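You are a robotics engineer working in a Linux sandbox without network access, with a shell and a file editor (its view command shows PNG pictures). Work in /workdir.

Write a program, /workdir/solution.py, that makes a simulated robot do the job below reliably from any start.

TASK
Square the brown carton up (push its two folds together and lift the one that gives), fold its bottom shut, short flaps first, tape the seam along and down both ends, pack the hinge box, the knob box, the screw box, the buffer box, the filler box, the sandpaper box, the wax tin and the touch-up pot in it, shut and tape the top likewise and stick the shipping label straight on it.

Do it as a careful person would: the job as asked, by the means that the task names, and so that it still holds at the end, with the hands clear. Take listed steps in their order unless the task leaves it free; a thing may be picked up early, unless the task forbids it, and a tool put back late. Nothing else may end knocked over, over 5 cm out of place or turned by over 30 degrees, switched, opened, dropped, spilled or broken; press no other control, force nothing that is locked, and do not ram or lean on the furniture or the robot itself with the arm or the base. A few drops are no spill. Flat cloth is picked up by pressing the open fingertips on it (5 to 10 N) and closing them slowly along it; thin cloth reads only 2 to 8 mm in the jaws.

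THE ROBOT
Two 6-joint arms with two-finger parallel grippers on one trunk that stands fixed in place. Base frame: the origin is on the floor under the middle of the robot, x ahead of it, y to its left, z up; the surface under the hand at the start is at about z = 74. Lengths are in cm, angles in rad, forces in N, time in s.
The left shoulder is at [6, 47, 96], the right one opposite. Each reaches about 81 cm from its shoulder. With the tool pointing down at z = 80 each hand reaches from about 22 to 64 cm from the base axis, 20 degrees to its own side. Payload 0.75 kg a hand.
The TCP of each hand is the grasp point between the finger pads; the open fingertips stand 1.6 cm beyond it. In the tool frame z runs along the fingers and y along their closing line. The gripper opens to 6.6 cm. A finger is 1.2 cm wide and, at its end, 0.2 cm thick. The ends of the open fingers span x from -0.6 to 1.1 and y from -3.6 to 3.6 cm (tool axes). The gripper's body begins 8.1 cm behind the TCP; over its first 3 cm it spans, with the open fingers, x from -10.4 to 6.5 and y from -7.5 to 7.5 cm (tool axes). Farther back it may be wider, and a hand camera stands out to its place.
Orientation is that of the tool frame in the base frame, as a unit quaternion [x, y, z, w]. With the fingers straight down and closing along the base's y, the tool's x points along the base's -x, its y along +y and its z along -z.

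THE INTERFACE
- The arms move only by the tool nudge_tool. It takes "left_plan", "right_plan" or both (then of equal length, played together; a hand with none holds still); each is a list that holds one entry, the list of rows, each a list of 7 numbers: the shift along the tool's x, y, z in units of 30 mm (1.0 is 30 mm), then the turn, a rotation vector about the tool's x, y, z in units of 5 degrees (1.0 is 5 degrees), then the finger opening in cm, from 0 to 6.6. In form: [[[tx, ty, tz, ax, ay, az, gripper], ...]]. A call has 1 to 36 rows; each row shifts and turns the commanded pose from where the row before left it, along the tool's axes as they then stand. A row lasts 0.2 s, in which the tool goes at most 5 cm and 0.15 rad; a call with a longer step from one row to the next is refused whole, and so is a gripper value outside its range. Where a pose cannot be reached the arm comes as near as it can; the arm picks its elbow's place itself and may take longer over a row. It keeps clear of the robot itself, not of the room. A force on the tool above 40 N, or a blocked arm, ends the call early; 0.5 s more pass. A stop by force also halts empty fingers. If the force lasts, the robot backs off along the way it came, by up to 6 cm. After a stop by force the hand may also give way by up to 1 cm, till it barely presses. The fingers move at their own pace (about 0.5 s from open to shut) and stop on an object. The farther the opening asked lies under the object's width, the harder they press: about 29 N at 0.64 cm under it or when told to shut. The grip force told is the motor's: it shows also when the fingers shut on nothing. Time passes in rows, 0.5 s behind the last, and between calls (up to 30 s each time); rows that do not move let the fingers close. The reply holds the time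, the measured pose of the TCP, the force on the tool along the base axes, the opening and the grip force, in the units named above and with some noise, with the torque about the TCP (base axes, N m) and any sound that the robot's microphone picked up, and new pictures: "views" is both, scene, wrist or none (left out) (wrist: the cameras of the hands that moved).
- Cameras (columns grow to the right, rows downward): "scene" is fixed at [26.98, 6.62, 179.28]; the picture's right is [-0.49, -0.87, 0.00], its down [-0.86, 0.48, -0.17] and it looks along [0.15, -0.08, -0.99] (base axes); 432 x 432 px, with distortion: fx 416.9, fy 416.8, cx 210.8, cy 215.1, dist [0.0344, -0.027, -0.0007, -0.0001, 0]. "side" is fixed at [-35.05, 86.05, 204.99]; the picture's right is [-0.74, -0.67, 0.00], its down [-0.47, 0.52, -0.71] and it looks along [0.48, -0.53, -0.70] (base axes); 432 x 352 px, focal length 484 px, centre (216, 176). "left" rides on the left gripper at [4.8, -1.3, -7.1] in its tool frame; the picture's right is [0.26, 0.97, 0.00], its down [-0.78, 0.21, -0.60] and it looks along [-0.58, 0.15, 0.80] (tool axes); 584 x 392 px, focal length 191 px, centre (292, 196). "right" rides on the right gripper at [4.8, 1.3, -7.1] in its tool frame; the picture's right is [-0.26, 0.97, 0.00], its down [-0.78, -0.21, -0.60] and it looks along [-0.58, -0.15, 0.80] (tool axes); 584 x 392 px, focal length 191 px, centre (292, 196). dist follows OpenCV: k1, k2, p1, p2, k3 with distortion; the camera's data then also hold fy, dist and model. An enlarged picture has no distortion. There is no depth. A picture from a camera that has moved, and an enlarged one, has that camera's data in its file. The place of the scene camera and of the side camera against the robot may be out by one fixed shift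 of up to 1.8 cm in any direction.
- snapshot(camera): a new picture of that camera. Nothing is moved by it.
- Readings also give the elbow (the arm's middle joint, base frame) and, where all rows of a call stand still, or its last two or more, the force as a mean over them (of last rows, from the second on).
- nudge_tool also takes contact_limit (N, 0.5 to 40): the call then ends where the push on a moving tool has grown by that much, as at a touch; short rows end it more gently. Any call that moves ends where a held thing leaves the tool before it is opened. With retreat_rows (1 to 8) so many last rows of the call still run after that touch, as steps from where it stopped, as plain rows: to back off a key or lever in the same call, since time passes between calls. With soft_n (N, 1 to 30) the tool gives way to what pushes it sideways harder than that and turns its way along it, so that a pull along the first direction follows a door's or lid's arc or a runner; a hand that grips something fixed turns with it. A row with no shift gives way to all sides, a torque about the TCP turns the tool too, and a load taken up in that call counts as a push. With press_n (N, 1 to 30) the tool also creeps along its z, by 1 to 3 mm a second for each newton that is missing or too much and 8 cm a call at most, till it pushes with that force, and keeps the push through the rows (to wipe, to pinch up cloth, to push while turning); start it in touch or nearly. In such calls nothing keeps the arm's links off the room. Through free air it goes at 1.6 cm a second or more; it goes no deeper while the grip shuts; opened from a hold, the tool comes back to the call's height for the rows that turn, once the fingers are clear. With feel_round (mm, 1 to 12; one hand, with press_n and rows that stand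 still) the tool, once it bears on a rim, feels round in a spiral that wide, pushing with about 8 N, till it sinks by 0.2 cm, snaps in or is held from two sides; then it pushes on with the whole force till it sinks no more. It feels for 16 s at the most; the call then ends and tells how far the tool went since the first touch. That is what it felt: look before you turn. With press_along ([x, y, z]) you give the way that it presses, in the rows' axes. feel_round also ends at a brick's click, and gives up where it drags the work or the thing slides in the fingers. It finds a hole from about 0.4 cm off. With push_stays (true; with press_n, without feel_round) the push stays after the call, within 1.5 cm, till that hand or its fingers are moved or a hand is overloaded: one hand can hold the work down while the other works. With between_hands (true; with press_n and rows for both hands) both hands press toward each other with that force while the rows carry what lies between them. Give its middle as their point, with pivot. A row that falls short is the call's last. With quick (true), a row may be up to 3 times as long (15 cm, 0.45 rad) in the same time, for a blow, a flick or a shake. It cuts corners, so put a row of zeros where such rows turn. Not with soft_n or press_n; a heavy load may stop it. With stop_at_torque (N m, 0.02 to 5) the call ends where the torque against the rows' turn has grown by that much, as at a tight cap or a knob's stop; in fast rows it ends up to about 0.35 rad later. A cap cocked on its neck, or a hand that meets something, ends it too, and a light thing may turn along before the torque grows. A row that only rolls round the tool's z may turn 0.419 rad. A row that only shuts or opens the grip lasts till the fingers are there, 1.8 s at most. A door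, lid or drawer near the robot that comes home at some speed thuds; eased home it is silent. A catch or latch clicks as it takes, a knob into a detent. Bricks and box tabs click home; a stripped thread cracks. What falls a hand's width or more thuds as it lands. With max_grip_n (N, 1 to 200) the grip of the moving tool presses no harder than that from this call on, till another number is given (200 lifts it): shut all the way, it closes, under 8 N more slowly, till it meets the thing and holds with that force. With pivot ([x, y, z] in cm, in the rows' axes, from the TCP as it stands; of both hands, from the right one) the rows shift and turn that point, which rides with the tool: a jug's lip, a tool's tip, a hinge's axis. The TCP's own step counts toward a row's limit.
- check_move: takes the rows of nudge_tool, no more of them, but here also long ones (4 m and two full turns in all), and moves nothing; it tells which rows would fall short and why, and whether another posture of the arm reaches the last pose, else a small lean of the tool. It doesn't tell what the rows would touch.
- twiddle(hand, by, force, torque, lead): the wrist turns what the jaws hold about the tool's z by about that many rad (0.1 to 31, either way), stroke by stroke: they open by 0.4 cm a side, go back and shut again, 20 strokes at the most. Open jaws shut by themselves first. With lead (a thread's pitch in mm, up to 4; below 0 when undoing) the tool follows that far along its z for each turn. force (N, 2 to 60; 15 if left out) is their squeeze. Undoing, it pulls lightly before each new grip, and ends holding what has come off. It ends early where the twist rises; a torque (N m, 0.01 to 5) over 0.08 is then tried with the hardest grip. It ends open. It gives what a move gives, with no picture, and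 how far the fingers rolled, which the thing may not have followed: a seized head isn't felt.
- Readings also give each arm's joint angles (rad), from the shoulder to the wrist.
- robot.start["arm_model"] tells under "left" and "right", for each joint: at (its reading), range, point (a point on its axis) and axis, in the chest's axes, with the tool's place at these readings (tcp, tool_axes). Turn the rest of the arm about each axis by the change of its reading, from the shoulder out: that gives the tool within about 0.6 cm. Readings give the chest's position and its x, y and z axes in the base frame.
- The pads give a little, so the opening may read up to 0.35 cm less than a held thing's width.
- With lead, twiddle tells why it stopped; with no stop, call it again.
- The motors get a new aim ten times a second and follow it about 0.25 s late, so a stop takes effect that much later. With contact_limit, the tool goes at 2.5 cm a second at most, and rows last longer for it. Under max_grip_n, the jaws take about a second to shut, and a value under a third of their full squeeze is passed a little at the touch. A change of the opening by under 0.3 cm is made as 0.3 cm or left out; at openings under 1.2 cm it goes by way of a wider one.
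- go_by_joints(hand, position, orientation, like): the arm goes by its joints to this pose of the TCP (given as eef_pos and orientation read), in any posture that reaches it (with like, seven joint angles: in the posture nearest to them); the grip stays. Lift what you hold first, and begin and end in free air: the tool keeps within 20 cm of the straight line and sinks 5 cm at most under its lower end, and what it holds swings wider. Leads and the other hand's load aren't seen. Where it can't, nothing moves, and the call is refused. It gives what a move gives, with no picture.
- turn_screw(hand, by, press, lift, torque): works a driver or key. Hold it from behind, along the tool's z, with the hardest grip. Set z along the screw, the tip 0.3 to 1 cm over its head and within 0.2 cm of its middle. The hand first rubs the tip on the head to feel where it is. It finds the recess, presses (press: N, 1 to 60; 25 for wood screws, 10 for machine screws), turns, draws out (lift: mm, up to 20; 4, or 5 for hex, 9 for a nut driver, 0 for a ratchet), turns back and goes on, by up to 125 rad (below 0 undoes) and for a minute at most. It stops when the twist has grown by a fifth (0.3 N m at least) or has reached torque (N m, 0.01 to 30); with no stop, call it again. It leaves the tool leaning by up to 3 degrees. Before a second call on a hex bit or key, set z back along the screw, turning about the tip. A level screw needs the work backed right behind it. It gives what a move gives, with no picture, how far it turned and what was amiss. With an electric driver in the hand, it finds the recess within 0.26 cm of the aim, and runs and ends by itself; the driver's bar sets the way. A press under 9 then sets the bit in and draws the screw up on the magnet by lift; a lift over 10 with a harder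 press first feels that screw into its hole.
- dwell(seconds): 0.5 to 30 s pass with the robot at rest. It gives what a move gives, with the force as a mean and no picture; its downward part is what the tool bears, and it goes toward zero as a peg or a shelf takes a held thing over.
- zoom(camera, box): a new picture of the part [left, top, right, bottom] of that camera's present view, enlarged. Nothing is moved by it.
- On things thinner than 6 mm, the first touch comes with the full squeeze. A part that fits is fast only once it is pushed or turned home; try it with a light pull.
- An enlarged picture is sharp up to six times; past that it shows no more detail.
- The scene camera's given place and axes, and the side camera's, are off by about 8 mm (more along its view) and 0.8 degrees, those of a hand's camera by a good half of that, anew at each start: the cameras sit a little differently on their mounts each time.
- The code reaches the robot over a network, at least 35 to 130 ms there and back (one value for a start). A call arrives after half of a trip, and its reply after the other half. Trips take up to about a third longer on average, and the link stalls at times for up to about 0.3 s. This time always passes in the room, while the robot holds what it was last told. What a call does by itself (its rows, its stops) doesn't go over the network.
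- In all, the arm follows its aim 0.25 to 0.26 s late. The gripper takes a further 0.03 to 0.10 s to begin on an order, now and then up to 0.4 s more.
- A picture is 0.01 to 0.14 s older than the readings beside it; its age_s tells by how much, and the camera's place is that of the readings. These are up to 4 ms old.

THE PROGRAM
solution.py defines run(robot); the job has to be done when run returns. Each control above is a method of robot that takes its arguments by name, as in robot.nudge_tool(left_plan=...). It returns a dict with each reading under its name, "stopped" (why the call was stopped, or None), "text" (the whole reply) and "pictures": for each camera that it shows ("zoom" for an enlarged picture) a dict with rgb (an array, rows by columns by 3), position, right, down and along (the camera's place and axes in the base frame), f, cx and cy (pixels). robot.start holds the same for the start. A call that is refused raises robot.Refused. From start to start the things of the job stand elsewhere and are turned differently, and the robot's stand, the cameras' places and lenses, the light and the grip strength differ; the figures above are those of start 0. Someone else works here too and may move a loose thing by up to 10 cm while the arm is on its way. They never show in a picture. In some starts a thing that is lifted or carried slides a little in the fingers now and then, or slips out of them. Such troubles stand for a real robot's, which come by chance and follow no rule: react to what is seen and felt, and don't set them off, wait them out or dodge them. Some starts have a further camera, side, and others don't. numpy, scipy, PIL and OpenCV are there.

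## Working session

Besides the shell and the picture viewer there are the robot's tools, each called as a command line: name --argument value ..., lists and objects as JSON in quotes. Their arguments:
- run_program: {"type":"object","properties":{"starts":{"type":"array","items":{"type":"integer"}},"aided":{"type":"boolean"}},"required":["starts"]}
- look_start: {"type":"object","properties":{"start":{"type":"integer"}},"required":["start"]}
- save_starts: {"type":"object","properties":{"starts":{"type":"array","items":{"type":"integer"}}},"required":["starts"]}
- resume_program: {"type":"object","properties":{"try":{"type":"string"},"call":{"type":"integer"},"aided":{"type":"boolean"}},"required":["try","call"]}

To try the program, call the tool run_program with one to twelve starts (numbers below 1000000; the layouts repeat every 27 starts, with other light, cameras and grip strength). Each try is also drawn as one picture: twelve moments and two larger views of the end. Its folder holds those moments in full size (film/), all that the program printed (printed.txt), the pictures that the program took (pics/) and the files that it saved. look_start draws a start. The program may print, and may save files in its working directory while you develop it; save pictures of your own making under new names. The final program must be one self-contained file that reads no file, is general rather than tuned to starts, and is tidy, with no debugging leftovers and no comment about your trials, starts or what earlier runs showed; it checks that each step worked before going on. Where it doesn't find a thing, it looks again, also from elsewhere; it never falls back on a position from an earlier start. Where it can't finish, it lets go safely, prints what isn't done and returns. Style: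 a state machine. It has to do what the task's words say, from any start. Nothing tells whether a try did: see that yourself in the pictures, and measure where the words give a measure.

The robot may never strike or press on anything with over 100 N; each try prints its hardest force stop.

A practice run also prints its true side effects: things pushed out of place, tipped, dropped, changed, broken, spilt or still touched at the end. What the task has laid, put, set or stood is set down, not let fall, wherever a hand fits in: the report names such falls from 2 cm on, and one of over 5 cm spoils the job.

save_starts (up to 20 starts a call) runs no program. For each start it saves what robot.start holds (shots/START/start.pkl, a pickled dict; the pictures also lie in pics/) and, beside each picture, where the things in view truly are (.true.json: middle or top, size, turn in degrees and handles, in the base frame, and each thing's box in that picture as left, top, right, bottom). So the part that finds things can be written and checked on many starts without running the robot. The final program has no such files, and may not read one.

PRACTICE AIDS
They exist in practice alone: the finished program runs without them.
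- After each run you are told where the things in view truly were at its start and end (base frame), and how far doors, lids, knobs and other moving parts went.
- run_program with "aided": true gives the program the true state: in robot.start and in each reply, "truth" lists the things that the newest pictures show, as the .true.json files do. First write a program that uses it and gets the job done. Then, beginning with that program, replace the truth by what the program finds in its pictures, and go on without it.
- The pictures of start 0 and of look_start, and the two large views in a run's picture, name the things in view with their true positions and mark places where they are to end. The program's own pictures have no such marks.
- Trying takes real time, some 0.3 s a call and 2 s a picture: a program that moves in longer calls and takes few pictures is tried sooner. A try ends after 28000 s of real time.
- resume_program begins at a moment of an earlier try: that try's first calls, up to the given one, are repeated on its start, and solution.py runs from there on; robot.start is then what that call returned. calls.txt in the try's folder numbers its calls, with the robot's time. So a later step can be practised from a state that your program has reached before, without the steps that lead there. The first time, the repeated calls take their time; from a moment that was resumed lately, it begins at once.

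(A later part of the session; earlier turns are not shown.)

```bash
cd /workdir; sed -n 520,870p src/e_job.py
```

```text
        carton = self.carton
        for hand in SIDE:
            self.travel(hand, short_pusher(carton, hand, -3, 15), 6.4)
        self.go(**{hand: short_pusher(carton, hand, -2.5, 6) for hand in SIDE})
        self.push(**{hand: [short_pusher(carton, hand, *step, squared=ramp(k, 0, 6) * (hand == RIGHT))
                            for k, step in enumerate(SHORT_ARC)] for hand in SIDE})
        for arm in self.arms.values():
            arm.grip = 4.5
        self.push(**{hand: short_pusher(carton, hand, 2.6, -4.3, 4.5, hand == RIGHT) for hand in SIDE})
        self.jaws(left=0, right=0)
        stance, first = carton.stance, carton.top
        self.carton = goal = Carton(stance, *self.work.p[:2], heading(self.work.R[:, 0]), 0, 85, 85, 0, 0)
        lift = 0.8 * EZ * (stance == BOTTOM_UP)
        tops = [first.toward(goal.top, part) + lift * (part < 1) for part in np.linspace(0.1, 1, 10)]
        self.push(**{hand: [top @ first.inv() @ arm.goal for top in tops] for hand, arm in self.arms.items()}, spin=3)
        self.robot.dwell(seconds=15 if stance == UPRIGHT else 4)
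        self.jaws(left=5, right=5)
        self.push(**{hand: [arm.goal + 4 * EZ, arm.goal + goal.top.R @ vec(0, -3 * SIDE[hand], 15)]
                     for hand, arm in self.arms.items()}, speed=2)
        self.measure_carton(goal, goal.folded(20, 85, 0, 0), goal.folded(85, 20, 0, 0))
        return self.next_fold()

    def fold_long(self):
        """Creases both long flaps over the short ones."""
        top = self.carton.top
        first = dict(zip((RIGHT, LEFT), np.clip(self.carton.flaps[2:], -15, 40)))
        for hand in SIDE:
            self.travel(hand, long_pusher(top, hand, first[hand], 3, shift=(0, -9 * SIDE[hand], 5)), 6.4)
        self.go(**{hand: long_pusher(top, hand, first[hand], 1.5) for hand in SIDE})
        self.push(**{hand: [long_pusher(top, hand, angle) for angle in np.linspace(first[hand], 95, 8)] for hand in SIDE}, speed=1.2)
        self.robot.dwell(seconds=10)
        self.push(**{hand: [*(long_pusher(top, hand, angle) for angle in (75, 60, 45)),
                            long_pusher(top, hand, 40, 1, shift=(0, -7 * SIDE[hand], 5))] for hand in SIDE}, speed=2)
        self.measure_carton(self.carton.folded(88, 88, 50, 50), loose=(0, 0, 12, 12))
        return self.next_fold()

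    def fetch_gun(self):
        """Takes the tape gun by its handle, lightly at first, so that it swings till it hangs against the hand."""
        arm, planned = self.arms[RIGHT], self.gun.pose
        grip = plan_gun_grip(planned, self.gun_home, self.obstacles(self.gun))
        self.travel(RIGHT, planned @ grip + 13 * EZ, 5)
        self.locate(self.gun, self.see(RIGHT))
        if max(self.gun.pose.gap(planned)[0] - 2, self.gun.pose.gap(planned)[1] - 8) > 0:
            return "fetch_gun"
        grasp = self.gun.pose @ grip
        self.travel(RIGHT, grasp + 6 * EZ, 5)
        self.motion.settle(RIGHT)
        self.go(right=grasp, speed=1.2)
        self.motion.jaws(rows=7, right=0, max_grip_n=14)
        if not self.holds(RIGHT, 1.6, 3):
            raise Trouble("the fingers missed the tape gun")
        self.on_bench.remove(self.gun)
        self.taken = self.gun, RIGHT, self.gun_home @ grip
        arm.load = GUN_HANGING.inv() @ GUN
        self.push(right=[grasp + self.gun.pose.R @ vec(-4, 0, up) for up in (12, 18)], speed=1.2)
        self.motion.jaws(rows=4, right=0, max_grip_n=200)
        return "tape"

    def measure_gun(self):
        """Shows the gun to the left camera; returns the tool's pose in the gun's frame, or None if it hangs awry."""
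        top, arm = self.carton.top, self.arms[RIGHT]
        self.travel(RIGHT, gun_at(top, vec(0, -9, 9), 5) @ GUN_HANGING)
        self.motion.settle(RIGHT)
        target = arm.pose @ GUN_HANGING.inv() @ ((ROLL + ROLLER) / 2)
        views = []
        for x in (-8, 1):
            views += self.look_at(LEFT, target, [target + top.R @ vec(x, y, z) for y in (25, 28) for z in (2, 8)])
        hanging, match = fit_hanging_gun(views, self.gun, arm.pose, GUN_HANGING)
        return hanging if match > 0.55 and hanging.gap(GUN_HANGING)[1] < 8 else None

    def tape(self):
        """Rolls the tape up one end wall, along the seam and down the other, and tears it off on the blade."""
        top, left, hanging = self.carton.top, self.arms[LEFT], self.measure_gun()
        if hanging is None:
            return "return_gun"
        gun = Taping(self, hanging)
        self.travel(LEFT, seam_holder(top, 10), OPEN)
        self.push(left=seam_holder(top, -1.8))
        self.travel(RIGHT, gun.tool(vec(0, -16.5, 0), -20))
        gun.lay(NEAR_END)
        gun.lead(((0, -14.8, -0.5), -18), ((0, -14.5, 3.3), -10))

        def make_way():
            self.go(left=[left.goal + 5 * EZ, left.goal + top.R @ vec(3.5, 2, 7), long_pusher(top, LEFT, 90, 3, 3)])
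            self.push(left=long_pusher(top, LEFT, 90, -2.8, 3))

        gun.lay(SEAM, make_way)
        gun.lead(((0, 11.5, 2.8), 22), ((0, 14.8, 2.5), 50))
        gun.lay(FAR_END)
        self.passes[self.carton.stance] += 1
        if gun.tear_off() and not gun.broken and gun.lengths > FAR_END.lengths - self.passes[self.carton.stance]:
            self.tick("taping the {}")
        self.carton = self.carton.folded(90, 90, 90, 90)
        gun.lead(((0, 16, -3.5), 25), ((0, 16, 4), 20))
        self.push(left=[left.goal + 5 * EZ, left.goal + vec(-3, 16, 14)], right=[gun.tool(vec(0, 8, 6), 10)], speed=3)
        return "return_gun"

    def return_gun(self):
        """Lays the gun back; it turns level again as it comes down."""
        self.park(LEFT)
        grasp = self.taken[2]
        self.travel(RIGHT, grasp + 17 * EZ)
        self.push(right=[grasp + 11.5 * EZ, grasp])
        self.arms[RIGHT].load = self.taken = None
        self.jaws(right=5)
        self.gun.pose = self.gun_home
        self.on_bench.append(self.gun)
        self.push(right=grasp + 13 * EZ, speed=2.5)
        self.locate(self.gun, self.see(RIGHT))
        return "check_seam"

    def check_seam(self):
        self.measure_carton(self.carton.folded(90, 90, 88, 88), self.carton.folded(90, 90, 50, 50), loose=(0, 0, 12, 12))
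        if min(self.carton.flaps[2:]) < 62:
            self.untick("taping the {}")
        if self.step("taping the {}") in self.undone:
            return self.next_fold()
        self.carton = self.carton.folded(90, 90, 90, 90)
        return "turn_over" if self.carton.stance == BOTTOM_UP else "take_label"

    def turn_over(self):
        """Squeezes the carton between both hands, turns it upright and sets it down for packing."""
        self.make_room()
        left, right = self.arms.values()
        bottom, goal, middle, out = self.carton.top @ Pose(R=ry(180)), self.packing, Pose((0, 0, 6.5)), -0.9

        def carry(*steps, **options):
            nonlocal out
            way = [squeezers(pose, out, *style) for pose, *style in steps]
            self.push(**{hand: [poses[hand] for poses in way] for hand in SIDE}, **options)
            strain = np.linalg.norm(left.tip - right.tip) - np.linalg.norm(left.goal.ahead(TIP).p - right.goal.ahead(TIP).p)
            out += np.clip((self.squeeze() - 18) / 60 + (strain - 2.1) / 4, -0.4, 0.4)

        for hand, pose in squeezers(bottom, 4, 1).items():
            self.travel(hand, pose + 8 * EZ, 5)
        self.go(**squeezers(bottom, 1.8, 1))
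        self.motion.settle(LEFT, RIGHT)
        for _ in range(2):
            carry((bottom, 1), speed=0.8)
        lifted = bottom @ middle + 1.8 * EZ
        swung = Pose((*goal.p[:2], lifted.p[2]), goal.R @ ry(180))
        high = Pose((*goal.p[:2], TABLE + 20), swung.R)
        carry((lifted @ middle.inv(), 1))
        for parts in np.linspace(0.1, 1, 10).reshape(2, -1):
            carry(*[(lifted.toward(swung, part) @ middle.inv(), 1 - part) for part in parts], speed=1.5, spin=5)
        carry((high @ middle.inv(),), speed=1.5)
        self.carton = Carton(UPRIGHT, *goal.p[:2], heading(goal.R[:, 0]))
        for angles in np.arange(10, 181, 10).reshape(2, -1):
            carry(*[(high @ Pose(R=ry(angle)) @ middle.inv(),) for angle in angles], speed=3)
        carry((goal + 6.5 * EZ,), speed=1.5)
        for parts in np.linspace(1 / 6, 1, 6).reshape(2, -1):
            carry(*[(goal + (6.5 - 4.5 * part) * EZ, 0, part) for part in parts], speed=1.5, spin=4)
        sag = (left.pose.p - left.goal.p + right.pose.p - right.goal.p) / 2
        carry((goal + (0.3 * EZ - sag), 0, 1), speed=0.8)
        self.push(**squeezers(goal, 1.8, 0, 1), speed=0.8)
        self.go(**squeezers(goal + 12 * EZ, 7, 0, 1))
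        self.measure_carton(self.carton)
        self.tick("turning the carton over")
        return "pack"

    def squeeze(self):
        left, right = self.arms.values()
        return (left.force - right.force) @ unit(left.tip - right.tip) / 2

    def free_places(self, item):
        """The slots left for the item, each with its place in the carton; the last flat item goes on the hinge box."""
        for slot in SLOTS[item.name]:
            if slot == ON_TOP and len(self.packed) == len(self.items) - 1 and slot not in self.filled:
                x, y, _ = np.clip(self.packed["hinge box"].p, (2, -1.5, 0), (4.2, 1.5, 0))
                yield slot, (x - 0.5, y, FLOOR + self.items["hinge box"].height)
            elif slot != ON_TOP and slot not in self.filled:
                yield slot, (slot[0], slot[1] * (11.1 - item.length / 2), FLOOR)

    def pack(self):
        """Packs the next item that can be taken well: the flat ones go under the short flaps, the tall ones between."""
        waiting = [self.items[name] for name in SLOTS if name not in self.packed]
        if not waiting:
            self.tick("packing")
            self.measure_carton(self.carton)
            return "fold_short"
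        plans = []
        for item in waiting:
            obstacles, places = self.obstacles(item), list(self.free_places(item))
            picks = places and pick_options(item, obstacles)
            plans += [(*plan_packing(item, picks, self.carton.foot, place, obstacles), item, slot, place) for slot, place in places]
            if any(plan[0] > 2.5 for plan in plans):
                break
        merit, pick, style, item, slot, place = max(plans, key=lambda plan: plan[0])
        fresh = {plan[3] for plan in plans} - self.moved
        if merit < 0.5 and fresh or pick is None:
            self.moved.add(self.set_aside(fresh or waiting))
        elif self.pick(item, *pick):
            self.stow(item, pick, place, style)
            self.filled.add(slot)
        return "pack"

    def stow(self, item, pick, place, style):
        hand, foot = pick.hand, self.carton.foot
        over, inside, release = way_into(foot, hand, place, in_slot(foot, item, place, *style) @ item_grip(item, pick.pitch))
        self.travel(hand, over)
        self.push(**{hand: inside}, speed=2)
        self.motion.settle(hand)
        self.lower(hand, release + 0.3 * EZ)
        self.let_go(item, hand, 1.2)
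        item.pose = foot @ Pose(place, rz(90))
        self.packed[item.name] = foot.inv() @ item.pose
        self.push(**{hand: [inside, over]}, speed=2)
        self.check_stowed(item, hand)

    def check_stowed(self, item, hand):
        pose, match = refit(self.see(hand), item)
        if match > FOUND:
            self.packed[item.name] = self.carton.foot.inv() @ pose

    def take_label(self):
        """Pinches the label's free end and lifts it off the feeder."""
        self.park(LEFT)
        target = self.label.pose @ self.label.mark
        self.locate(self.label, self.look_at(RIGHT, target, eyes_above(RIGHT, target, 20)))
        feeder = self.label.blocks()[:1]
        swing, pitch, facing = plan_label(self.label.pose, self.carton.top, self.obstacles(self.label, self.carton) + feeder,
                                          self.carton.blocks())[1]
        sheet = self.label.pose + FEEDER_HIGH * EZ
        pinch, back = label_tool(sheet, swing, pitch), sheet.R @ rz(swing) @ -EX
        self.travel(RIGHT, pinch + 3.5 * back + 6 * EZ, 2.5, 1)
        self.go(right=pinch + 3.5 * back, speed=2)
        self.motion.settle(RIGHT)
        self.go(right=pinch, speed=1)
        self.jaws(right=0)
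        self.push(right=pinch + 1.5 * EZ, speed=0.6)
        self.push(right=[pinch + back + 5 * EZ, pinch + 4 * back + 12 * EZ], speed=1.2)
        self.on_bench.remove(self.label)
        self.fixed += feeder
        self.label_style = swing, facing
        return "lay_label"

    def lay_label(self):
        """Lowers the label's drooping far end onto the top, lays the rest after it and draws the fingers off."""
        swing, facing = self.label_style

        def tool(*step):
            return label_tool(label_place(self.carton.top, facing), swing, *step)

        self.arms[RIGHT].load = label_tool(Pose(), swing, 0).inv() @ patch(-LABEL_LONG, LABEL_LONG, -LABEL_WIDE, LABEL_WIDE)
        self.travel(RIGHT, tool(*LABEL_OVER), posture=1)
        self.arms[RIGHT].load = None
        self.motion.settle(RIGHT)
        self.see(RIGHT)
        self.push(right=[tool(*step) for step in LABEL_WAY[:2]], speed=1.2)
        self.push(right=[tool(*step) for step in LABEL_WAY[2:]], speed=0.6, spin=3)
        self.arms[RIGHT].grip = 1.4
        self.motion.move(right=[tool(25, 1.1)] * 3, free=False)
        self.push(right=tool(*LABEL_OFF[0]), speed=0.5)
        self.push(right=[tool(*step) for step in LABEL_OFF[1:]], speed=1.5)
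        return "press_label"

    def press_label(self):
        """Presses the label down from end to end and looks that it lies straight."""
        top = self.carton.top
        sheet = self.find_laid_label()
        self.park(LEFT)
        dabs = [sheet @ tip_at((x, 0, 0), axes(-EZ, sheet.R.T @ top.R @ -EX)) for x in (4, 0, -4)]
        self.travel(RIGHT, dabs[0] + 5 * EZ, 2.6)
        for dab in dabs:
            self.go(right=dab + 1.5 * EZ, speed=2)
            self.push(right=[dab + -1.1 * EZ] * 3, speed=0.8)
            self.push(right=dab + 1.5 * EZ)
        self.go(right=dabs[-1] + 8 * EZ)
        if abs(wrap(heading((top.inv() @ self.find_laid_label()).R[:, 1]), 90)) > 10:
            raise Trouble("the label lies askew")
        self.tick("labelling")
        return "finish"

    def find_laid_label(self):
        laid, target = Label(), self.carton.top @ vec(3, 0, 0)
        laid.pose = label_place(self.carton.top, 1) + -FEEDER_HIGH * EZ
        pose, match = refit(self.look_at(LEFT, target, eyes_above(LEFT, target, 26)), laid)
        if match < FOUND:
            self.on_bench.append(self.label)
            self.label_style = None
            raise Trouble("the label is not on the carton")
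        return pose + FEEDER_HIGH * EZ

    def finish(self):
        self.park(RIGHT, LEFT)
        return "done"

    def holder(self):
        """The hand that holds something, if any; notes a thing that has slipped out as lost."""
        if self.taken:
            thing, hand, _ = self.taken
            if self.holds(hand, 1.2, OPEN):
                return hand
            thing.pose = on_table(*self.arms[hand].tip[:2], thing.yaw)
            self.arms[hand].load = self.taken = None
            self.on_bench.append(thing)
            self.lost.append(thing)
        return None

    def unhand(self):
        """Lays back what a hand still holds and takes both hands clear."""
        holder = self.holder()
        free = [hand for hand in SIDE if hand != holder]
        self.jaws(**{hand: np.clip(round(self.arms[hand].opening + 1.2, 1), 3, OPEN) for hand in free}, max_grip_n=200)
        for hand in SIDE:
            self.draw_back(hand)
        self.park(*free)
        if self.holder():
            thing, holder, grasp = self.taken
            if thing is self.gun:
                self.return_gun()
            else:
                self.put_down(thing, holder, grasp, thing.pose)
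        self.park(*SIDE)

    def recover(self):
        """After trouble: frees the hands and finds out anew where things are."""
        if self.clutter is None:
            return "survey"
        self.unhand()
        while self.lost:
            self.locate(self.lost[0])
            self.lost.pop(0)
        if self.carton is not None:
            return "assess"
        self.locate(self.blank)
        return "clear"

    def give_up(self):
        """Lets go safely."""
        if self.clutter is not None:
            self.unhand()
        return "done"


MOST_VISITS = {"survey": 2, "clear": 12, "pack": 40, "assess": 16, "recover": 14, "fold_short": 8, "give_up": 3}


def run(robot):
    job, state, visits = Job(robot), "survey", Counter()
    while state != "done":
        visits[state] += 1
        if visits[state] > MOST_VISITS.get(state, 6):
            state = "done" if state == "give_up" else "give_up"
            continue
        try:
            state = getattr(job, state)()
        except (Trouble, robot.Refused) as trouble:
            print(f"{state}: {trouble}")
            state = state if state == "give_up" else "recover"
    print("Not done: " + ", ".join(job.undone) if job.undone else "The carton is packed, sealed and labelled.")
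```

```bash
cd /workdir; cat src/d_plan.py
```

```text
# ---------------------------------------------------------------- rating ways

BENCH_TOP = Block("bench", Pose((70, 0, TABLE - 4)), (48, 100, 4))
STAND = Block("robot's stand", Pose((0, 0, 70)), (15.5, 70, 13.5))
MAST = Block("robot's mast", Pose((-24, 0, 110)), (9, 8, 50))
SLEEVE = 3.2 * np.vstack([np.eye(3), -np.eye(3)])
PLENTY = 4.0


def clearance(points, obstacles):
    """The least distance of the points from the obstacles, PLENTY at most."""
    low, high, least = points.min(axis=0) - PLENTY, points.max(axis=0) + PLENTY, PLENTY
    for obstacle in obstacles:
        if (obstacle.low < high).all() and (obstacle.high > low).all():
            near = points[((points > obstacle.low - least) & (points < obstacle.high + least)).all(axis=1)]
            least = max(-1, min(least, obstacle.distance(near).min(initial=PLENTY)))
    return least


def arm_points(hand, q, opening, load=None):
    elbow, wrist, tool = chain(hand, q)
    forearm = (np.linspace(elbow, wrist, 9)[:, None] + SLEEVE).reshape(-1, 3)
    return np.vstack([tool @ hull(opening), forearm, *([] if load is None else [tool @ load])])


def arm_blocks(arm):
    elbow, wrist, tool = chain(arm.hand, arm.q)
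    parts = [fingers(arm.grip), *BODY.values(), *([] if arm.load is None else [arm.load])]
    forearm = Block("other arm", Pose((elbow + wrist) / 2, axes(wrist - elbow, EZ + 0.1 * EX)), (3.5, 3.5, FOREARM / 2))
    return [forearm] + [Block.around("other arm", tool, part) for part in parts]


def ease(q):
    """Degrees left before the arm is at a limit, stretched, folded or straight in its wrist."""
    return min(slack(q), abs(q[4]) - 12, 165 - q[2], q[2] - 36)


def soft(share):
    """A merit that is full at 1 and falls steeply under 0.3."""
    return min(share, 1) - 4 * max(0.3 - share, 0)


def rate(hand, poses, opening=0, obstacles=(), posture=0, enough=1.5):
    """The merit of a row of tool poses, 2 at best and under 0 if the arm or the room hardly allow them."""
    path = [postures(hand, poses[0])[0][posture]]
    for pose in poses[1:]:
        path.append(inverse(hand, pose, path[-1]))
    least = min(map(ease, path))
    if least < -3:
        return 5 * least / 8 - 6
    room = min(clearance(arm_points(hand, q, opening), obstacles) for q in path) if obstacles else PLENTY
    merits = soft(least / 8), soft(room / enough)
    return sum(merits) if min(merits) > 0 else min(merits) + min(max(merits), 0)


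def best_of(options, merit):
    """The highest merit among the options, and that option."""
    return max(((merit(*option), option) for option in options), key=lambda pair: pair[0])


def joint_line(*stops):
    path = []
    for a, b in zip(stops, stops[1:]):
        path += list(np.linspace(a, b, int(np.max(np.abs(b - a) / vec(4, 4, 5, 7, 7, 8))) + 2)[1:])
    return path


def raised(hand, q, height):
    """The posture with the wrist at least so high and the tool turned the same."""
    _, wrist, tool = chain(hand, q)
    out = wrist - shoulder(hand)
    up = max(out[2], height - shoulder(hand)[2])
    inward = min(1, np.sqrt(max(56 ** 2 - up ** 2, 0)) / np.hypot(*out[:2]))
    return np.clip(inverse(hand, tool + (np.r_[out[:2] * inward, up] - out), q), JOINT_LOW + 5, JOINT_HIGH - 5)


def route(arm, goal, obstacles):
    """A path of joint angles to the goal that keeps clear of the obstacles."""
    hand, start = arm.hand, arm.aim + arm.offsets

    def room(q):
        return clearance(arm_points(hand, q, arm.grip, arm.load), obstacles)

    def shortfall(path):
        ends = [forward(hand, q).p for q in (start, goal)]
        for q in path:
            away = [np.linalg.norm(forward(hand, q).p - end) for end in ends]
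            yield min(2.2, *(have - 0.3 + cm / 6 for have, cm in zip(end_room, away))) - room(q)

    def detours():
        yield []
        for height in (104, 110, 116, 123, 130):
            up, down = raised(hand, start, height), raised(hand, goal, height)
            yield from ([up], [down], [up, down])
        dice = np.random.default_rng(0)
        for _ in range(120):
            height = dice.uniform(105, 132)
            middle = start + (goal - start) * dice.uniform(0, 1, 6) + dice.normal(0, 1, 6) * vec(14, 10, 12, 12, 14, 0)
            yield [raised(hand, q, height) for q in (start, np.clip(middle, JOINT_LOW + 8, JOINT_HIGH - 15), goal)]

    end_room, least, best = (room(start), room(goal)), np.inf, None
    for stops in detours():
        path, worst = joint_line(start, *stops, goal), 0
        for lack in shortfall(path):
            worst = max(worst, lack)
            if worst >= least:
                break
        else:
            least, best = worst, path
            if worst == 0:
                break
    if least > 2:
        raise NoWay(f"the {hand} arm has no free way")
    return best


# ---------------------------------------------------------------- looking

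def stance(x, y, z, head, pitch, roll=0):
    return tip_at((x, y, z), rz(head) @ ry(-pitch) @ DOWN @ rz(roll))


SURVEY = [(stance(31, 15, 103, -30, -5), stance(31, -15, 103, 30, -5)),
          (stance(34, 32, 106, 5, 0), stance(36, -42, 102, -10, 0)),
          (stance(47, 28, 106, -70, 35, -45), stance(48, -36, 104, 80, 35, 50)),
          (stance(55, 17, 99, -10, 18), stance(58, -26, 99, 10, 18)),
          (stance(44, 13, 95, 25, 8), stance(44, -14, 95, -25, 8)),
          (stance(30, 14, 92, -15, 50), stance(30, -14, 92, 15, 50)),
          (stance(24, 20, 112, 25, 30, 40), stance(24, -20, 112, -25, 30, -40)),
          (stance(38, 11, 110, -75, 30), stance(38, -11, 110, 75, 30))]
PARKED = {hand: stance(28, -33 * side, 110, 50 * side, 0) for hand, side in SIDE.items()}
LENS, CLEAR_VIEW = vec(4.8, 0, -7.1), 9


def vantage(arm, target, eyes, obstacles):
    """The merit and pose of the best way to have the target in clear view from one of these places."""
    def pose(eye, roll):
        R = axes(target - eye, shoulder(arm.hand) - eye - 20 * EZ) @ rz(roll) @ ry(CLEAR_VIEW)
        return Pose(eye - R @ LENS, R)

    def merit(eye, roll):
        change = np.abs(postures(arm.hand, pose(eye, roll))[0][0] - arm.q).max()
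        return rate(arm.hand, [pose(eye, roll)], OPEN, obstacles, enough=PLENTY) - change / 400

    value, option = best_of(product(eyes, range(-90, 91, 30)), merit)
    return value, pose(*option)


def eyes_above(hand, target, distance):
    home = heading(shoulder(hand) - target)
    return [target + rz(home + aside) @ ry(lean) @ EZ * distance for lean in (10, 30, 50) for aside in (-40, 0, 40)]


# ---------------------------------------------------------------- squaring and standing up

class Squaring:
    """The left fingers stop fold A while the right ones lead fold C up and over, so far that the carton springs
    back to square; on the way it is pushed `shift` to the right. A flat carton only gives if the tips of the shut
    fingers squeeze it right on its two crease lines; one that gapes is met at the angle `start`."""

    STOPPED, LAST = 92, 137
    CREASES = {LEFT: 0.25, RIGHT: 0.9}

    def __init__(self, blank, start, shift, x=0.0):
        self.blank, self.start, self.shift, self.x = blank, start, shift, x
        self.stop_style, self.lead_style = (27, 27, 0), (22, 0)
        self.heights, self.bent = dict(self.CREASES), False

    def frame(self, angle):
        return self.blank @ Pose((0, -self.shift * ramp(angle, max(self.start, 56), self.STOPPED), 0))

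    def carton(self, angle, reached=0):
        frame = self.frame(max(angle, reached))
        return Carton(LYING, *(frame @ vec(0, -2 * WIDE * cosd(angle), 0))[:2], heading(frame.R[:, 0]), 90 - angle)

    def press(self, angle):
        """How far each hand aims into the carton."""
        return np.interp(angle, (12, 30, 50), (0.8 if self.start else 1.65, 0.8, 0.4))

    def stop(self, angle, out=None):
        least, most, pitch = self.stop_style
        R = ry(-pitch * ramp(angle, 20, 60)) @ rx(-np.clip(angle - 43, least, most)) @ DOWN
        _, y, z = (tip_at((0, 0, 0), R) @ hull(0)).T
        inside = (-y - z / np.tan(np.radians(max(angle, 20))))[z < 2 * WIDE * sind(max(angle, 20))].max()
        rise = 1.1 * ramp(angle, 42, 56)
        out = max(inside, 0.2) + (-self.press(angle) if out is None else out) - rise * cosd(angle) / sind(max(angle, 20))
        height = self.heights[LEFT] - 0.3 * ramp(angle, 15, 40) + rise
        return self.frame(angle) @ tip_at((self.x, FOLD_A + out, height), R)

    def lead(self, angle, out=None):
        tilt, pitch = self.lead_style
        along = vec(0, -cosd(angle), sind(angle))
        ridge = vec(self.x, HINGE_B, 0.3) + 17.1 * along
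        R = ry(-pitch * ramp(angle, 30, 90)) @ rx(np.interp(angle, (30, 90, 150), (tilt, 24, 18))) @ DOWN
        under = 0.8 * ramp(angle, self.start + 16, self.start + 4) if self.start else 0
        tip = ridge + vec(0, -0.2, np.interp(angle, (0, 6), (self.heights[RIGHT] - 0.3, 0)) - under)
        tip += unit(vec(self.x, FOLD_A, 0.3) - ridge) * (self.press(angle) if out is None else -out)
        tip -= along * np.interp(angle, (8, 40, 85, 105, 135), (0, 0.4, 0.9, 0.9, 0.2))
        return self.frame(self.LAST if self.bent else angle) @ tip_at(tip, R)

    def angles(self, last, step):
        return np.linspace(self.start, last, int((last - self.start) / step) + 2)

    def stop_way(self):
        beside = self.stop(self.start, 1.3) + -self.CREASES[LEFT] * EZ
        return [beside + 7 * EZ, beside, *map(self.stop, self.angles(self.STOPPED, 16))]

    def lead_way(self):
        beside = self.lead(self.start, 1.8) if self.start else self.lead(0, 1.3) + -self.CREASES[RIGHT] * EZ
        return [beside + 7 * EZ, beside, *map(self.lead, self.angles(self.LAST, 20))]

    def sweep(self):
        angles = self.angles(self.LAST + 3, 10)
        return np.vstack([self.carton(max(a, 3)).points() for a in angles] + [self.carton(60, self.LAST).points()])

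    def room(self):
        """The points near the bench that the carton and the hands pass through."""
        hands = [pose @ hull(0) for pose in self.stop_way()[1::2]] + [self.lead_way()[1] @ hull(0)]
        points = np.vstack([self.sweep(), *hands])
        return points[points[:, 2] < TABLE + 9]

    def choose_styles(self, obstacles):
        def left(*style):
            self.stop_style = style
            return rate(LEFT, self.stop_way(), 0, obstacles, enough=1.2) + (style[0] + style[1]) / 200 - style[2] / 100

        def right(*style):
            self.lead_style = style
            return rate(RIGHT, self.lead_way(), 0, obstacles) + style[0] / 40 - style[1] / 100 - 0.5

        tilts = [(27, 40), (27, 27)] + [(14, 36), (14, 20)] * bool(self.start)
        a, self.stop_style = best_of([(*tilt, pitch) for tilt in tilts for pitch in (0, 15)], left)
        b, self.lead_style = best_of(product((27, 20), (0, 12, 24, 34)), right)
        return min(a, b) + (a + b) / 4


def plan_squaring(blank, start, obstacles, goods=(), slide=False):
    """The merit and the plan. The goods can be set aside and, with `slide`, the flat carton be slid to a better
    place first; it should come to lie where both arms work well."""
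    def place(pull, push, shift):
        plan = Squaring(blank @ Pose((-pull, push, 0)), start, shift)
        x, y, _ = plan.frame(plan.LAST).p
        room = plan.room()
        effort = (pull + push) / 15 + 0.5 * bool(pull + push) + shift / 60
        effort += 0.4 * sum(clearance(room, good.blocks()) < 0.9 for good in goods)
        return 1.5 * soft(clearance(room, obstacles) / 1.4) - abs(x - 40) / 25 - abs(y + 10) / 25 - effort, plan

    slides = product((0, 3, 6, 9), (0, 2.5, 4.5, 6.5)) if slide else [(0, 0)]
    places = [place(*way, shift) for way in slides for shift in range(0, 25, 3)]
    plans = [(merit - abs(x) / 20, Squaring(plan.blank, start, plan.shift, x))
             for merit, plan in sorted(places, key=lambda pair: -pair[0])[:8] for x in (0, -2.5, 2)]
    return max(((merit + plan.choose_styles(obstacles), plan) for merit, plan in plans), key=lambda pair: pair[0])


def plan_sliding(blank, goal, obstacles):
    """The hand and its way that drag the flat carton along under the open fingertips."""
    def way(hand, roll, pitch):
        R = ry(-pitch) @ DOWN @ rz(roll)
        return [pose @ tip_at((0, HINGE_B + 3.5, 0), R) for pose in (blank, blank.toward(goal, 1.25))]

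    options = product(SIDE, (0, -45, 45, -90, 90), (0, 15))
    option = best_of(options, lambda *o: rate(o[0], [way(*o)[0] + 7 * EZ, *way(*o)], 5, obstacles) - abs(o[1]) / 300 - o[2] / 30)[1]
    return option[0], way(*option)


def end_tool(hand, tilt):
    """The tool closing across the seam, tilted from straight down to point away from this hand's end."""
    return axes((0, SIDE[hand] * sind(tilt), -cosd(tilt)), (0, -SIDE[hand], 0))


class Standing:
    """The left hand pinches the upper long flap of the lying carton and stands the carton on its other flaps."""

    MIDDLE = Pose((0, 0, -HIGH))

    def __init__(self, carton, goal, swing, lift, early):
        self.carton, self.goal, self.lift, self.early = carton, goal, lift, early
        self.pinch = Pose((WIDE, 1, 7.4), end_tool(LEFT, swing))
        self.held = flap_pose(Pose(), 0, 1, -4) @ flap_pose(Pose(), 0, 1, 0).inv() @ self.pinch

    def approach(self):
        grasp = self.carton.top @ self.pinch
        return [grasp + self.carton.foot.R @ vec(-4.5, 2.5, 0.4), grasp]

    def tops(self):
        first, last = self.carton.top @ self.MIDDLE + self.lift * EZ, self.goal.top @ self.MIDDLE + 5 * EZ
        return [Pose(first.toward(last, min(1, part * self.early)).p, first.toward(last, part).R) @ self.MIDDLE.inv()
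                for part in np.linspace(0, 1, 11)]

    def carry(self):
        return [top @ self.held for top in self.tops()]

    def merit(self, obstacles):
        body = self.carton.top.inv() @ self.carton.points()
        room = min(clearance(top @ body, obstacles) for top in self.tops())
        return min(rate(LEFT, [*self.approach(), *self.carry(), self.goal.top @ self.pinch], 4, obstacles), 2 * soft(room / 2.5))


def plan_standing(carton, work, obstacles):
    def plan(swing, lift, early, yaw):
        return Standing(carton, Carton(BOTTOM_UP, *work.p[:2], yaw), swing, lift, early)

    merit, option = best_of(product((35, 25, 45, 55), (10, 13), (1, 2.5), (45, 35)),
                            lambda *o: plan(*o).merit(obstacles) - abs(o[0] - 35) / 100 - o[1] / 100 - o[2] / 50 + o[3] / 100)
    return merit, plan(*option)


# ---------------------------------------------------------------- flaps and tape

SHORT_ARC = [(6 * sind(a) - 0.3 * cosd(a), 6 * cosd(a) + 0.2 * sind(a)) for a in range(0, 61, 10)] + \
            [(5.3, 2), (5.3, 1), (5.2, 0), (4.8, -1), (4.3, -2.5), (3.6, -4)]


def short_pusher(carton, hand, inward, up, gap=6.4, squared=0.0):
    """The inner fingertip so far in from this hand's short flap's hinge; the outer finger straddles the wall."""
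    side = SIDE[hand]
    hinge = Pose((WIDE, -side * LONG, 0), rz(-carton.shear * (1 - squared))) @ Pose((-WIDE, 0, 0), rz(90 - 90 * side))
    return carton.top @ hinge @ tip_at((2.5, inward - gap / 2, up), ry(-15) @ DOWN)


def long_pusher(top, hand, angle, out=0.0, radius=6.3, shift=(0, 0, 0)):
    """The open fingertips on this hand's long flap."""
    side = -SIDE[hand]
    flap = flap_pose(top @ Pose(4 * EY), 0, side, angle)
    tilt, twist = (45, np.interp(angle, (0, 80), (-28, 0))) if hand == LEFT else (33, 0)
    R = turn(flap.R[:, 0], twist) @ top.R @ rz(90 + 90 * side) @ ry(-tilt) @ DOWN
    return tip_at(flap @ vec(0.5 + out, 0, radius) + top.R @ shift, R)


def seam_holder(top, up):
    """The open left hand, a finger on each long flap."""
    return top @ tip_at((0, 7, up), end_tool(LEFT, 35))


GUN_GRIP = Pose((-4.1, -1.7, GUN_HIGH - 0.55), DOWN @ rz(180))
GUN_HANGING = Pose((-5.1, -1.7, -1.35), axes((0.735, 0, -0.68), EX))
Stretch = namedtuple("Stretch", "first last normal depth leans lengths")
NEAR_END = Stretch(vec(0, -13.6, -3.5), vec(0, -13.6, -0.5), -EY, 1.9, (-20, -20), 2)
SEAM = Stretch(vec(0, -11.5, 1.4), vec(0, 11.5, 1.4), EZ, 0.8, (-12, -12, -5, 16), 14)
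FAR_END = Stretch(vec(0, 13.6, -0.6), vec(0, 13.6, -3.6), EY, 2.2, (66, 66), 17)


def gun_at(top, point, lean, skew=0):
    """The gun with its roller at this point of the carton's top frame, its handle leaning toward +y.
    At the far end it is skewed toward the arm."""
    R = ry(-skew * ramp(lean, 16, 45)) @ rx(-lean) @ np.c_[-EZ, -EY, -EX]
    return top @ Pose(point - R @ ROLLER, R)


def plan_skew(top, hanging):
    def merit(skew):
        q = postures(RIGHT, gun_at(top, FAR_END.first + EY, FAR_END.leans[0], skew) @ hanging)[0][0]
        return min((q[2] - 36) / 3, slack(q)) - skew / 10

    return max(range(0, 15, 2), key=merit)


def plan_gun_grip(gun, home, obstacles):
    """The tool's pose in the gun's frame for taking it where it lies and laying it back at `home`."""
    def grip(twist, pitch):
        return Pose(GUN_GRIP.p, ry(-pitch) @ rz(twist) @ GUN_GRIP.R)

    def merit(twist, pitch):
        way = [grip(twist, pitch) + up for up in (vec(0, 0, 0), 5 * EZ, vec(-4, 0, 14))]
        reach = min(rate(RIGHT, [place @ pose for pose in way], 5, obstacles) for place in (gun, home))
        return reach - abs(twist) / 20 - abs(pitch) / 30

    return grip(*best_of(product((0, -6, 6, -12, 12), (0, -8, 8)), merit)[1])


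# ---------------------------------------------------------------- turning over

def squeezers(bottom, out, aslant=0.0, steep=0.0):
    """Both hands on the end walls; `bottom` lies in the taped bottom, z toward the top."""
    poses = {}
    for hand, swing, pitch in ((LEFT, 41 * aslant, 25 * steep - 12 * aslant), (RIGHT, 24 * aslant, 22 * steep)):
        side, lean = SIDE[hand], rx(-SIDE[hand] * pitch) @ rz(swing)
        up = EZ * 2.5 * (1 if pitch >= 0 else -1)
        tip = vec(0, -side * (LONG + out + 0.5 * abs(sind(swing))), 6.4) + up - lean @ up
        poses[hand] = bottom @ tip_at(tip, lean @ axes((0, side, 0), EX))
    return poses


def needed_room(work, packing):
    """Points that the carton and the hands pass just over the bench once the carton stands."""
    outline = patch(-WIDE, WIDE, -LONG, LONG) + 1.5 * EZ
    points = [work.toward(packing, part) @ outline for part in np.linspace(0, 1, 8)]
    points += [pose @ hull(5) for out in (0, 1.8) for pose in squeezers(packing, out, 0, 1).values()]
    points = np.vstack(points)
    return points[points[:, 2] < TABLE + 6]


# ---------------------------------------------------------------- goods

FLOOR, HOVER = 0.6, 6.0
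LONG_ENDS, SHORT_ENDS, ON_TOP = [(3.5, 1), (3.5, -1)], [(-3.5, 1), (-3.5, -1)], (3, 0)
SLOTS = {"filler box": LONG_ENDS, "sandpaper box": LONG_ENDS, "buffer box": [*SHORT_ENDS, ON_TOP],
         "wax tin": [*SHORT_ENDS, ON_TOP], "screw box": [*SHORT_ENDS, ON_TOP], "hinge box": [(3.7, 0)],
         "knob box": [(-3.7, 0.3), (-3.7, -0.3)], "touch-up pot": [(-3.7, 0.3), (-3.7, -0.3)]}
Pick = namedtuple("Pick", "hand pitch yaw lean")


def item_grip(item, pitch, yaw=0.0, lean=0.0):
    """The tool in the item's frame, closing across its width."""
    R = rz(yaw) @ rx(lean) @ ry(-pitch) @ DOWN
    tips = max(0.6 + 2.6 * abs(sind(lean)), item.height - 2.3) + 0.3 * abs(sind(pitch))
    return Pose(EZ * (tips - TIP * R[2, 2]) + R[:, 1] * R[2, 1] * (item.height / 2 - tips - TIP) - 0.25 * R[:, 0], R)


def wide_for(item, spare=2.2):
    return round(min(OPEN, item.width + spare), 1)


def pick_options(item, obstacles):
    """For each hand and pitch, the best way to take the item with its merit, best first."""
    period = 15 if item.round else 90 if item.length < item.width + 0.5 else 180
    found = []
    for hand, pitch in product(SIDE, range(-48, 49, 6)):
        def merit(yaw, off, lean):
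            grasp = item.pose @ item_grip(item, pitch, yaw + off, lean)
            above = [grasp, grasp + 4 * EZ]
            return rate(hand, above, wide_for(item, 2.2 + abs(off) / 20), obstacles, enough=1.2) - abs(off) / 30 - abs(lean) / 15

        value, style = best_of(product(range(0, 360, period), [0] if item.round else (0, -12, 12, -24, 24), [0]), merit)
        if value < 0.8 and not item.round:
            value, style = best_of(product(range(0, 360, period), (0, -12, 12, -24, 24), (0, -9, 9, -17, 17)), merit)
        if value > -0.2:
            found.append((value - abs(pitch) / 80, Pick(hand, pitch, style[0] + style[1], style[2])))
    return sorted(found, reverse=True)


def in_slot(foot, item, place, facing, lean, nod):
    """The held item's frame at its place; it leans so that the hand stays between the flaps."""
    x, y, z = place
    R = ry(-np.sign(x) * lean) @ rz(-90 * facing) @ ry(-nod)
    return foot @ Pose((x, y, z + item.width / 2 * sind(lean) + item.length / 2 * abs(sind(nod))), R)


def way_into(foot, hand, place, release):
    """Tool poses from over the carton's flaps down to the release."""
    over = Pose(foot @ vec(0, place[1] * 0.3, 24), release.R)
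    for _ in range(10):
        if ease(postures(hand, over)[0][0]) < 4:
            over = Pose(over.p, turn(np.cross(EZ, shoulder(hand) - over.p), 4) @ over.R)
    return [over, release + (8.5 - place[2]) * EZ, release]


def plan_packing(item, picks, foot, place, obstacles):
    """The merit, the best of the picks and the way of holding the item at its place (facing, lean, nod)."""
    def merit(pick, facing, lean, nod):
        release = in_slot(foot, item, place, facing, lean, nod) @ item_grip(item, pick.pitch)
        way = [release + (8.5 - place[2]) * part * EZ for part in (0, 0.5, 1)]
        return rate(pick.hand, way, wide_for(item, 1.2), obstacles, enough=0.7) - abs(nod) / 25 - lean / 100

    found = (-np.inf, None, None)
    for taking, pick in picks:
        if taking + 1.85 + min(taking, 1.85) > found[0]:
            placing, style = best_of(product([pick], (1, -1), (15, 19, 23), (0, -8, 8, -14, 14)), merit)
            found = max(found, (taking + placing + min(taking, placing), pick, style[1:]), key=lambda one: one[0])
    return found


def plan_setting_aside(item, busy, clutter, obstacles):
    """The merit, the pick and the held item's frame at a free place, away from the `busy` points."""
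    places = np.mgrid[24:66:1.5, -60:44:1.5, TABLE + 1:TABLE + 2].reshape(3, -1).T
    free = np.min([cKDTree(busy[:, :2]).query(places[:, :2])[0] + 0.5, clutter.margin(places) + 1,
                   *(obstacle.distance(places) for obstacle in obstacles)], axis=0) - np.hypot(item.length, item.width) / 2

    found = (-np.inf, None, None)
    for taking, pick in pick_options(item, obstacles)[:10]:
        stretch = np.linalg.norm((places - shoulder(pick.hand))[:, :2], axis=1)
        liking = 1.5 * np.minimum(free / 2.5, 1) - np.maximum(stretch - 52, 0) / 14 - np.maximum(26 - stretch, 0) / 10
        liking -= np.linalg.norm(places - item.pose.p, axis=1) / 150
        liking[(free < 0.3) | (stretch > 57 + 20 * abs(sind(pick.pitch)))] = -np.inf
        for _ in range(5):
            k = liking.argmax()
            if taking + 2 + min(taking, 2) + liking[k] <= found[0]:
                break
            spot, outward = places[k, :2], heading(places[k] - shoulder(pick.hand))

            def merit(aside):
                release = on_table(*spot, outward + aside) @ item_grip(item, pick.pitch)
                return rate(pick.hand, [release, release + 4 * EZ], wide_for(item), obstacles) - abs(wrap(aside, 180)) / 90

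            placing, (aside,) = best_of(product(range(-180, 180, 30)), merit)
            found = max(found, (taking + placing + min(taking, placing) + liking[k], pick, on_table(*spot, outward + aside)),
                        key=lambda one: one[0])
            liking[np.linalg.norm(places - places[k], axis=1) < 5] = -np.inf
    return found


def plan_dragging(item, obstacles):
    """The merit, the hand and its way that drag the item toward that hand's shoulder under the fingertips."""
    outline = item.pose @ patch(-item.length / 2, item.length / 2, -item.width / 2, item.width / 2) + 1.5 * EZ

    def way(hand, aside, pitch, swing):
        home = heading(shoulder(hand) - item.pose.p)
        first = tip_at(item.pose.p + (item.height - 0.9) * EZ, rz(home + 180 + swing) @ ry(-pitch) @ DOWN)
        return [first + HOVER * EZ, first, first + 8 * rz(home + aside)[:, 0]]

    def merit(hand, aside, pitch, swing):
        poses = way(hand, aside, pitch, swing)
        room = min(clearance(outline + (poses[2].p - poses[1].p) * part, obstacles) + 1.5 - 1.5 * part for part in (0.3, 0.6, 1))
        return rate(hand, poses, 2, obstacles) + 2 * soft(room / 3) - abs(aside) / 90 - pitch / 100 - abs(swing) / 100

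    value, option = best_of(product(SIDE, range(-80, 81, 20), (10, 25, 40, 52), (0, -30, 30)), merit)
    return value, option[0], way(*option)


# ---------------------------------------------------------------- the label

LABEL_OVER = (15, 12, 1.2)
LABEL_WAY = [(15, 6, 1.2), (15, 4.3, 1.2), (17, 3, 0.55), (21, 1.5, 0.1), (25, 0.5, 0)]
LABEL_OFF = [(25, 1.1, -2), (27, 2.5, -3.5), (38, 7, -3.5)]


def label_tool(sheet, swing, pitch, up=0.0, ahead=0.0):
    """The tool that pinches the free end of a label lying at `sheet`."""
    return sheet @ tip_at((1.5 - LABEL_LONG + ahead, 0, up), rz(swing) @ ry(pitch) @ axes(EX, EY))


def label_place(top, facing):
    return top @ Pose((3.8, 0, 0.3), rz(90 * facing))


def plan_label(label, top, obstacles, carton):
    """The merit, the swing and pitch at which the right hand takes the label, and the way it faces on the carton."""
    sheet = label + FEEDER_HIGH * EZ

    def merit(swing, pitch, facing):
        pinch = label_tool(sheet, swing, pitch)
        back = sheet.R @ rz(swing) @ -EX
        laying = [label_tool(label_place(top, facing), swing, *step) for step in (LABEL_OVER, *LABEL_WAY[::4], *LABEL_OFF)]
        return min(rate(RIGHT, [pinch + 3.5 * back, pinch, pinch + 4 * back + 11 * EZ], 2.5, obstacles + carton, 1, 1.0),
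                   rate(RIGHT, laying, 0, obstacles, 1)) - abs(swing) / 80 - abs(pitch - 15) / 50

    return best_of(product(range(-50, 71, 10), (15, 21, 27), (-1, 1)), merit)
```

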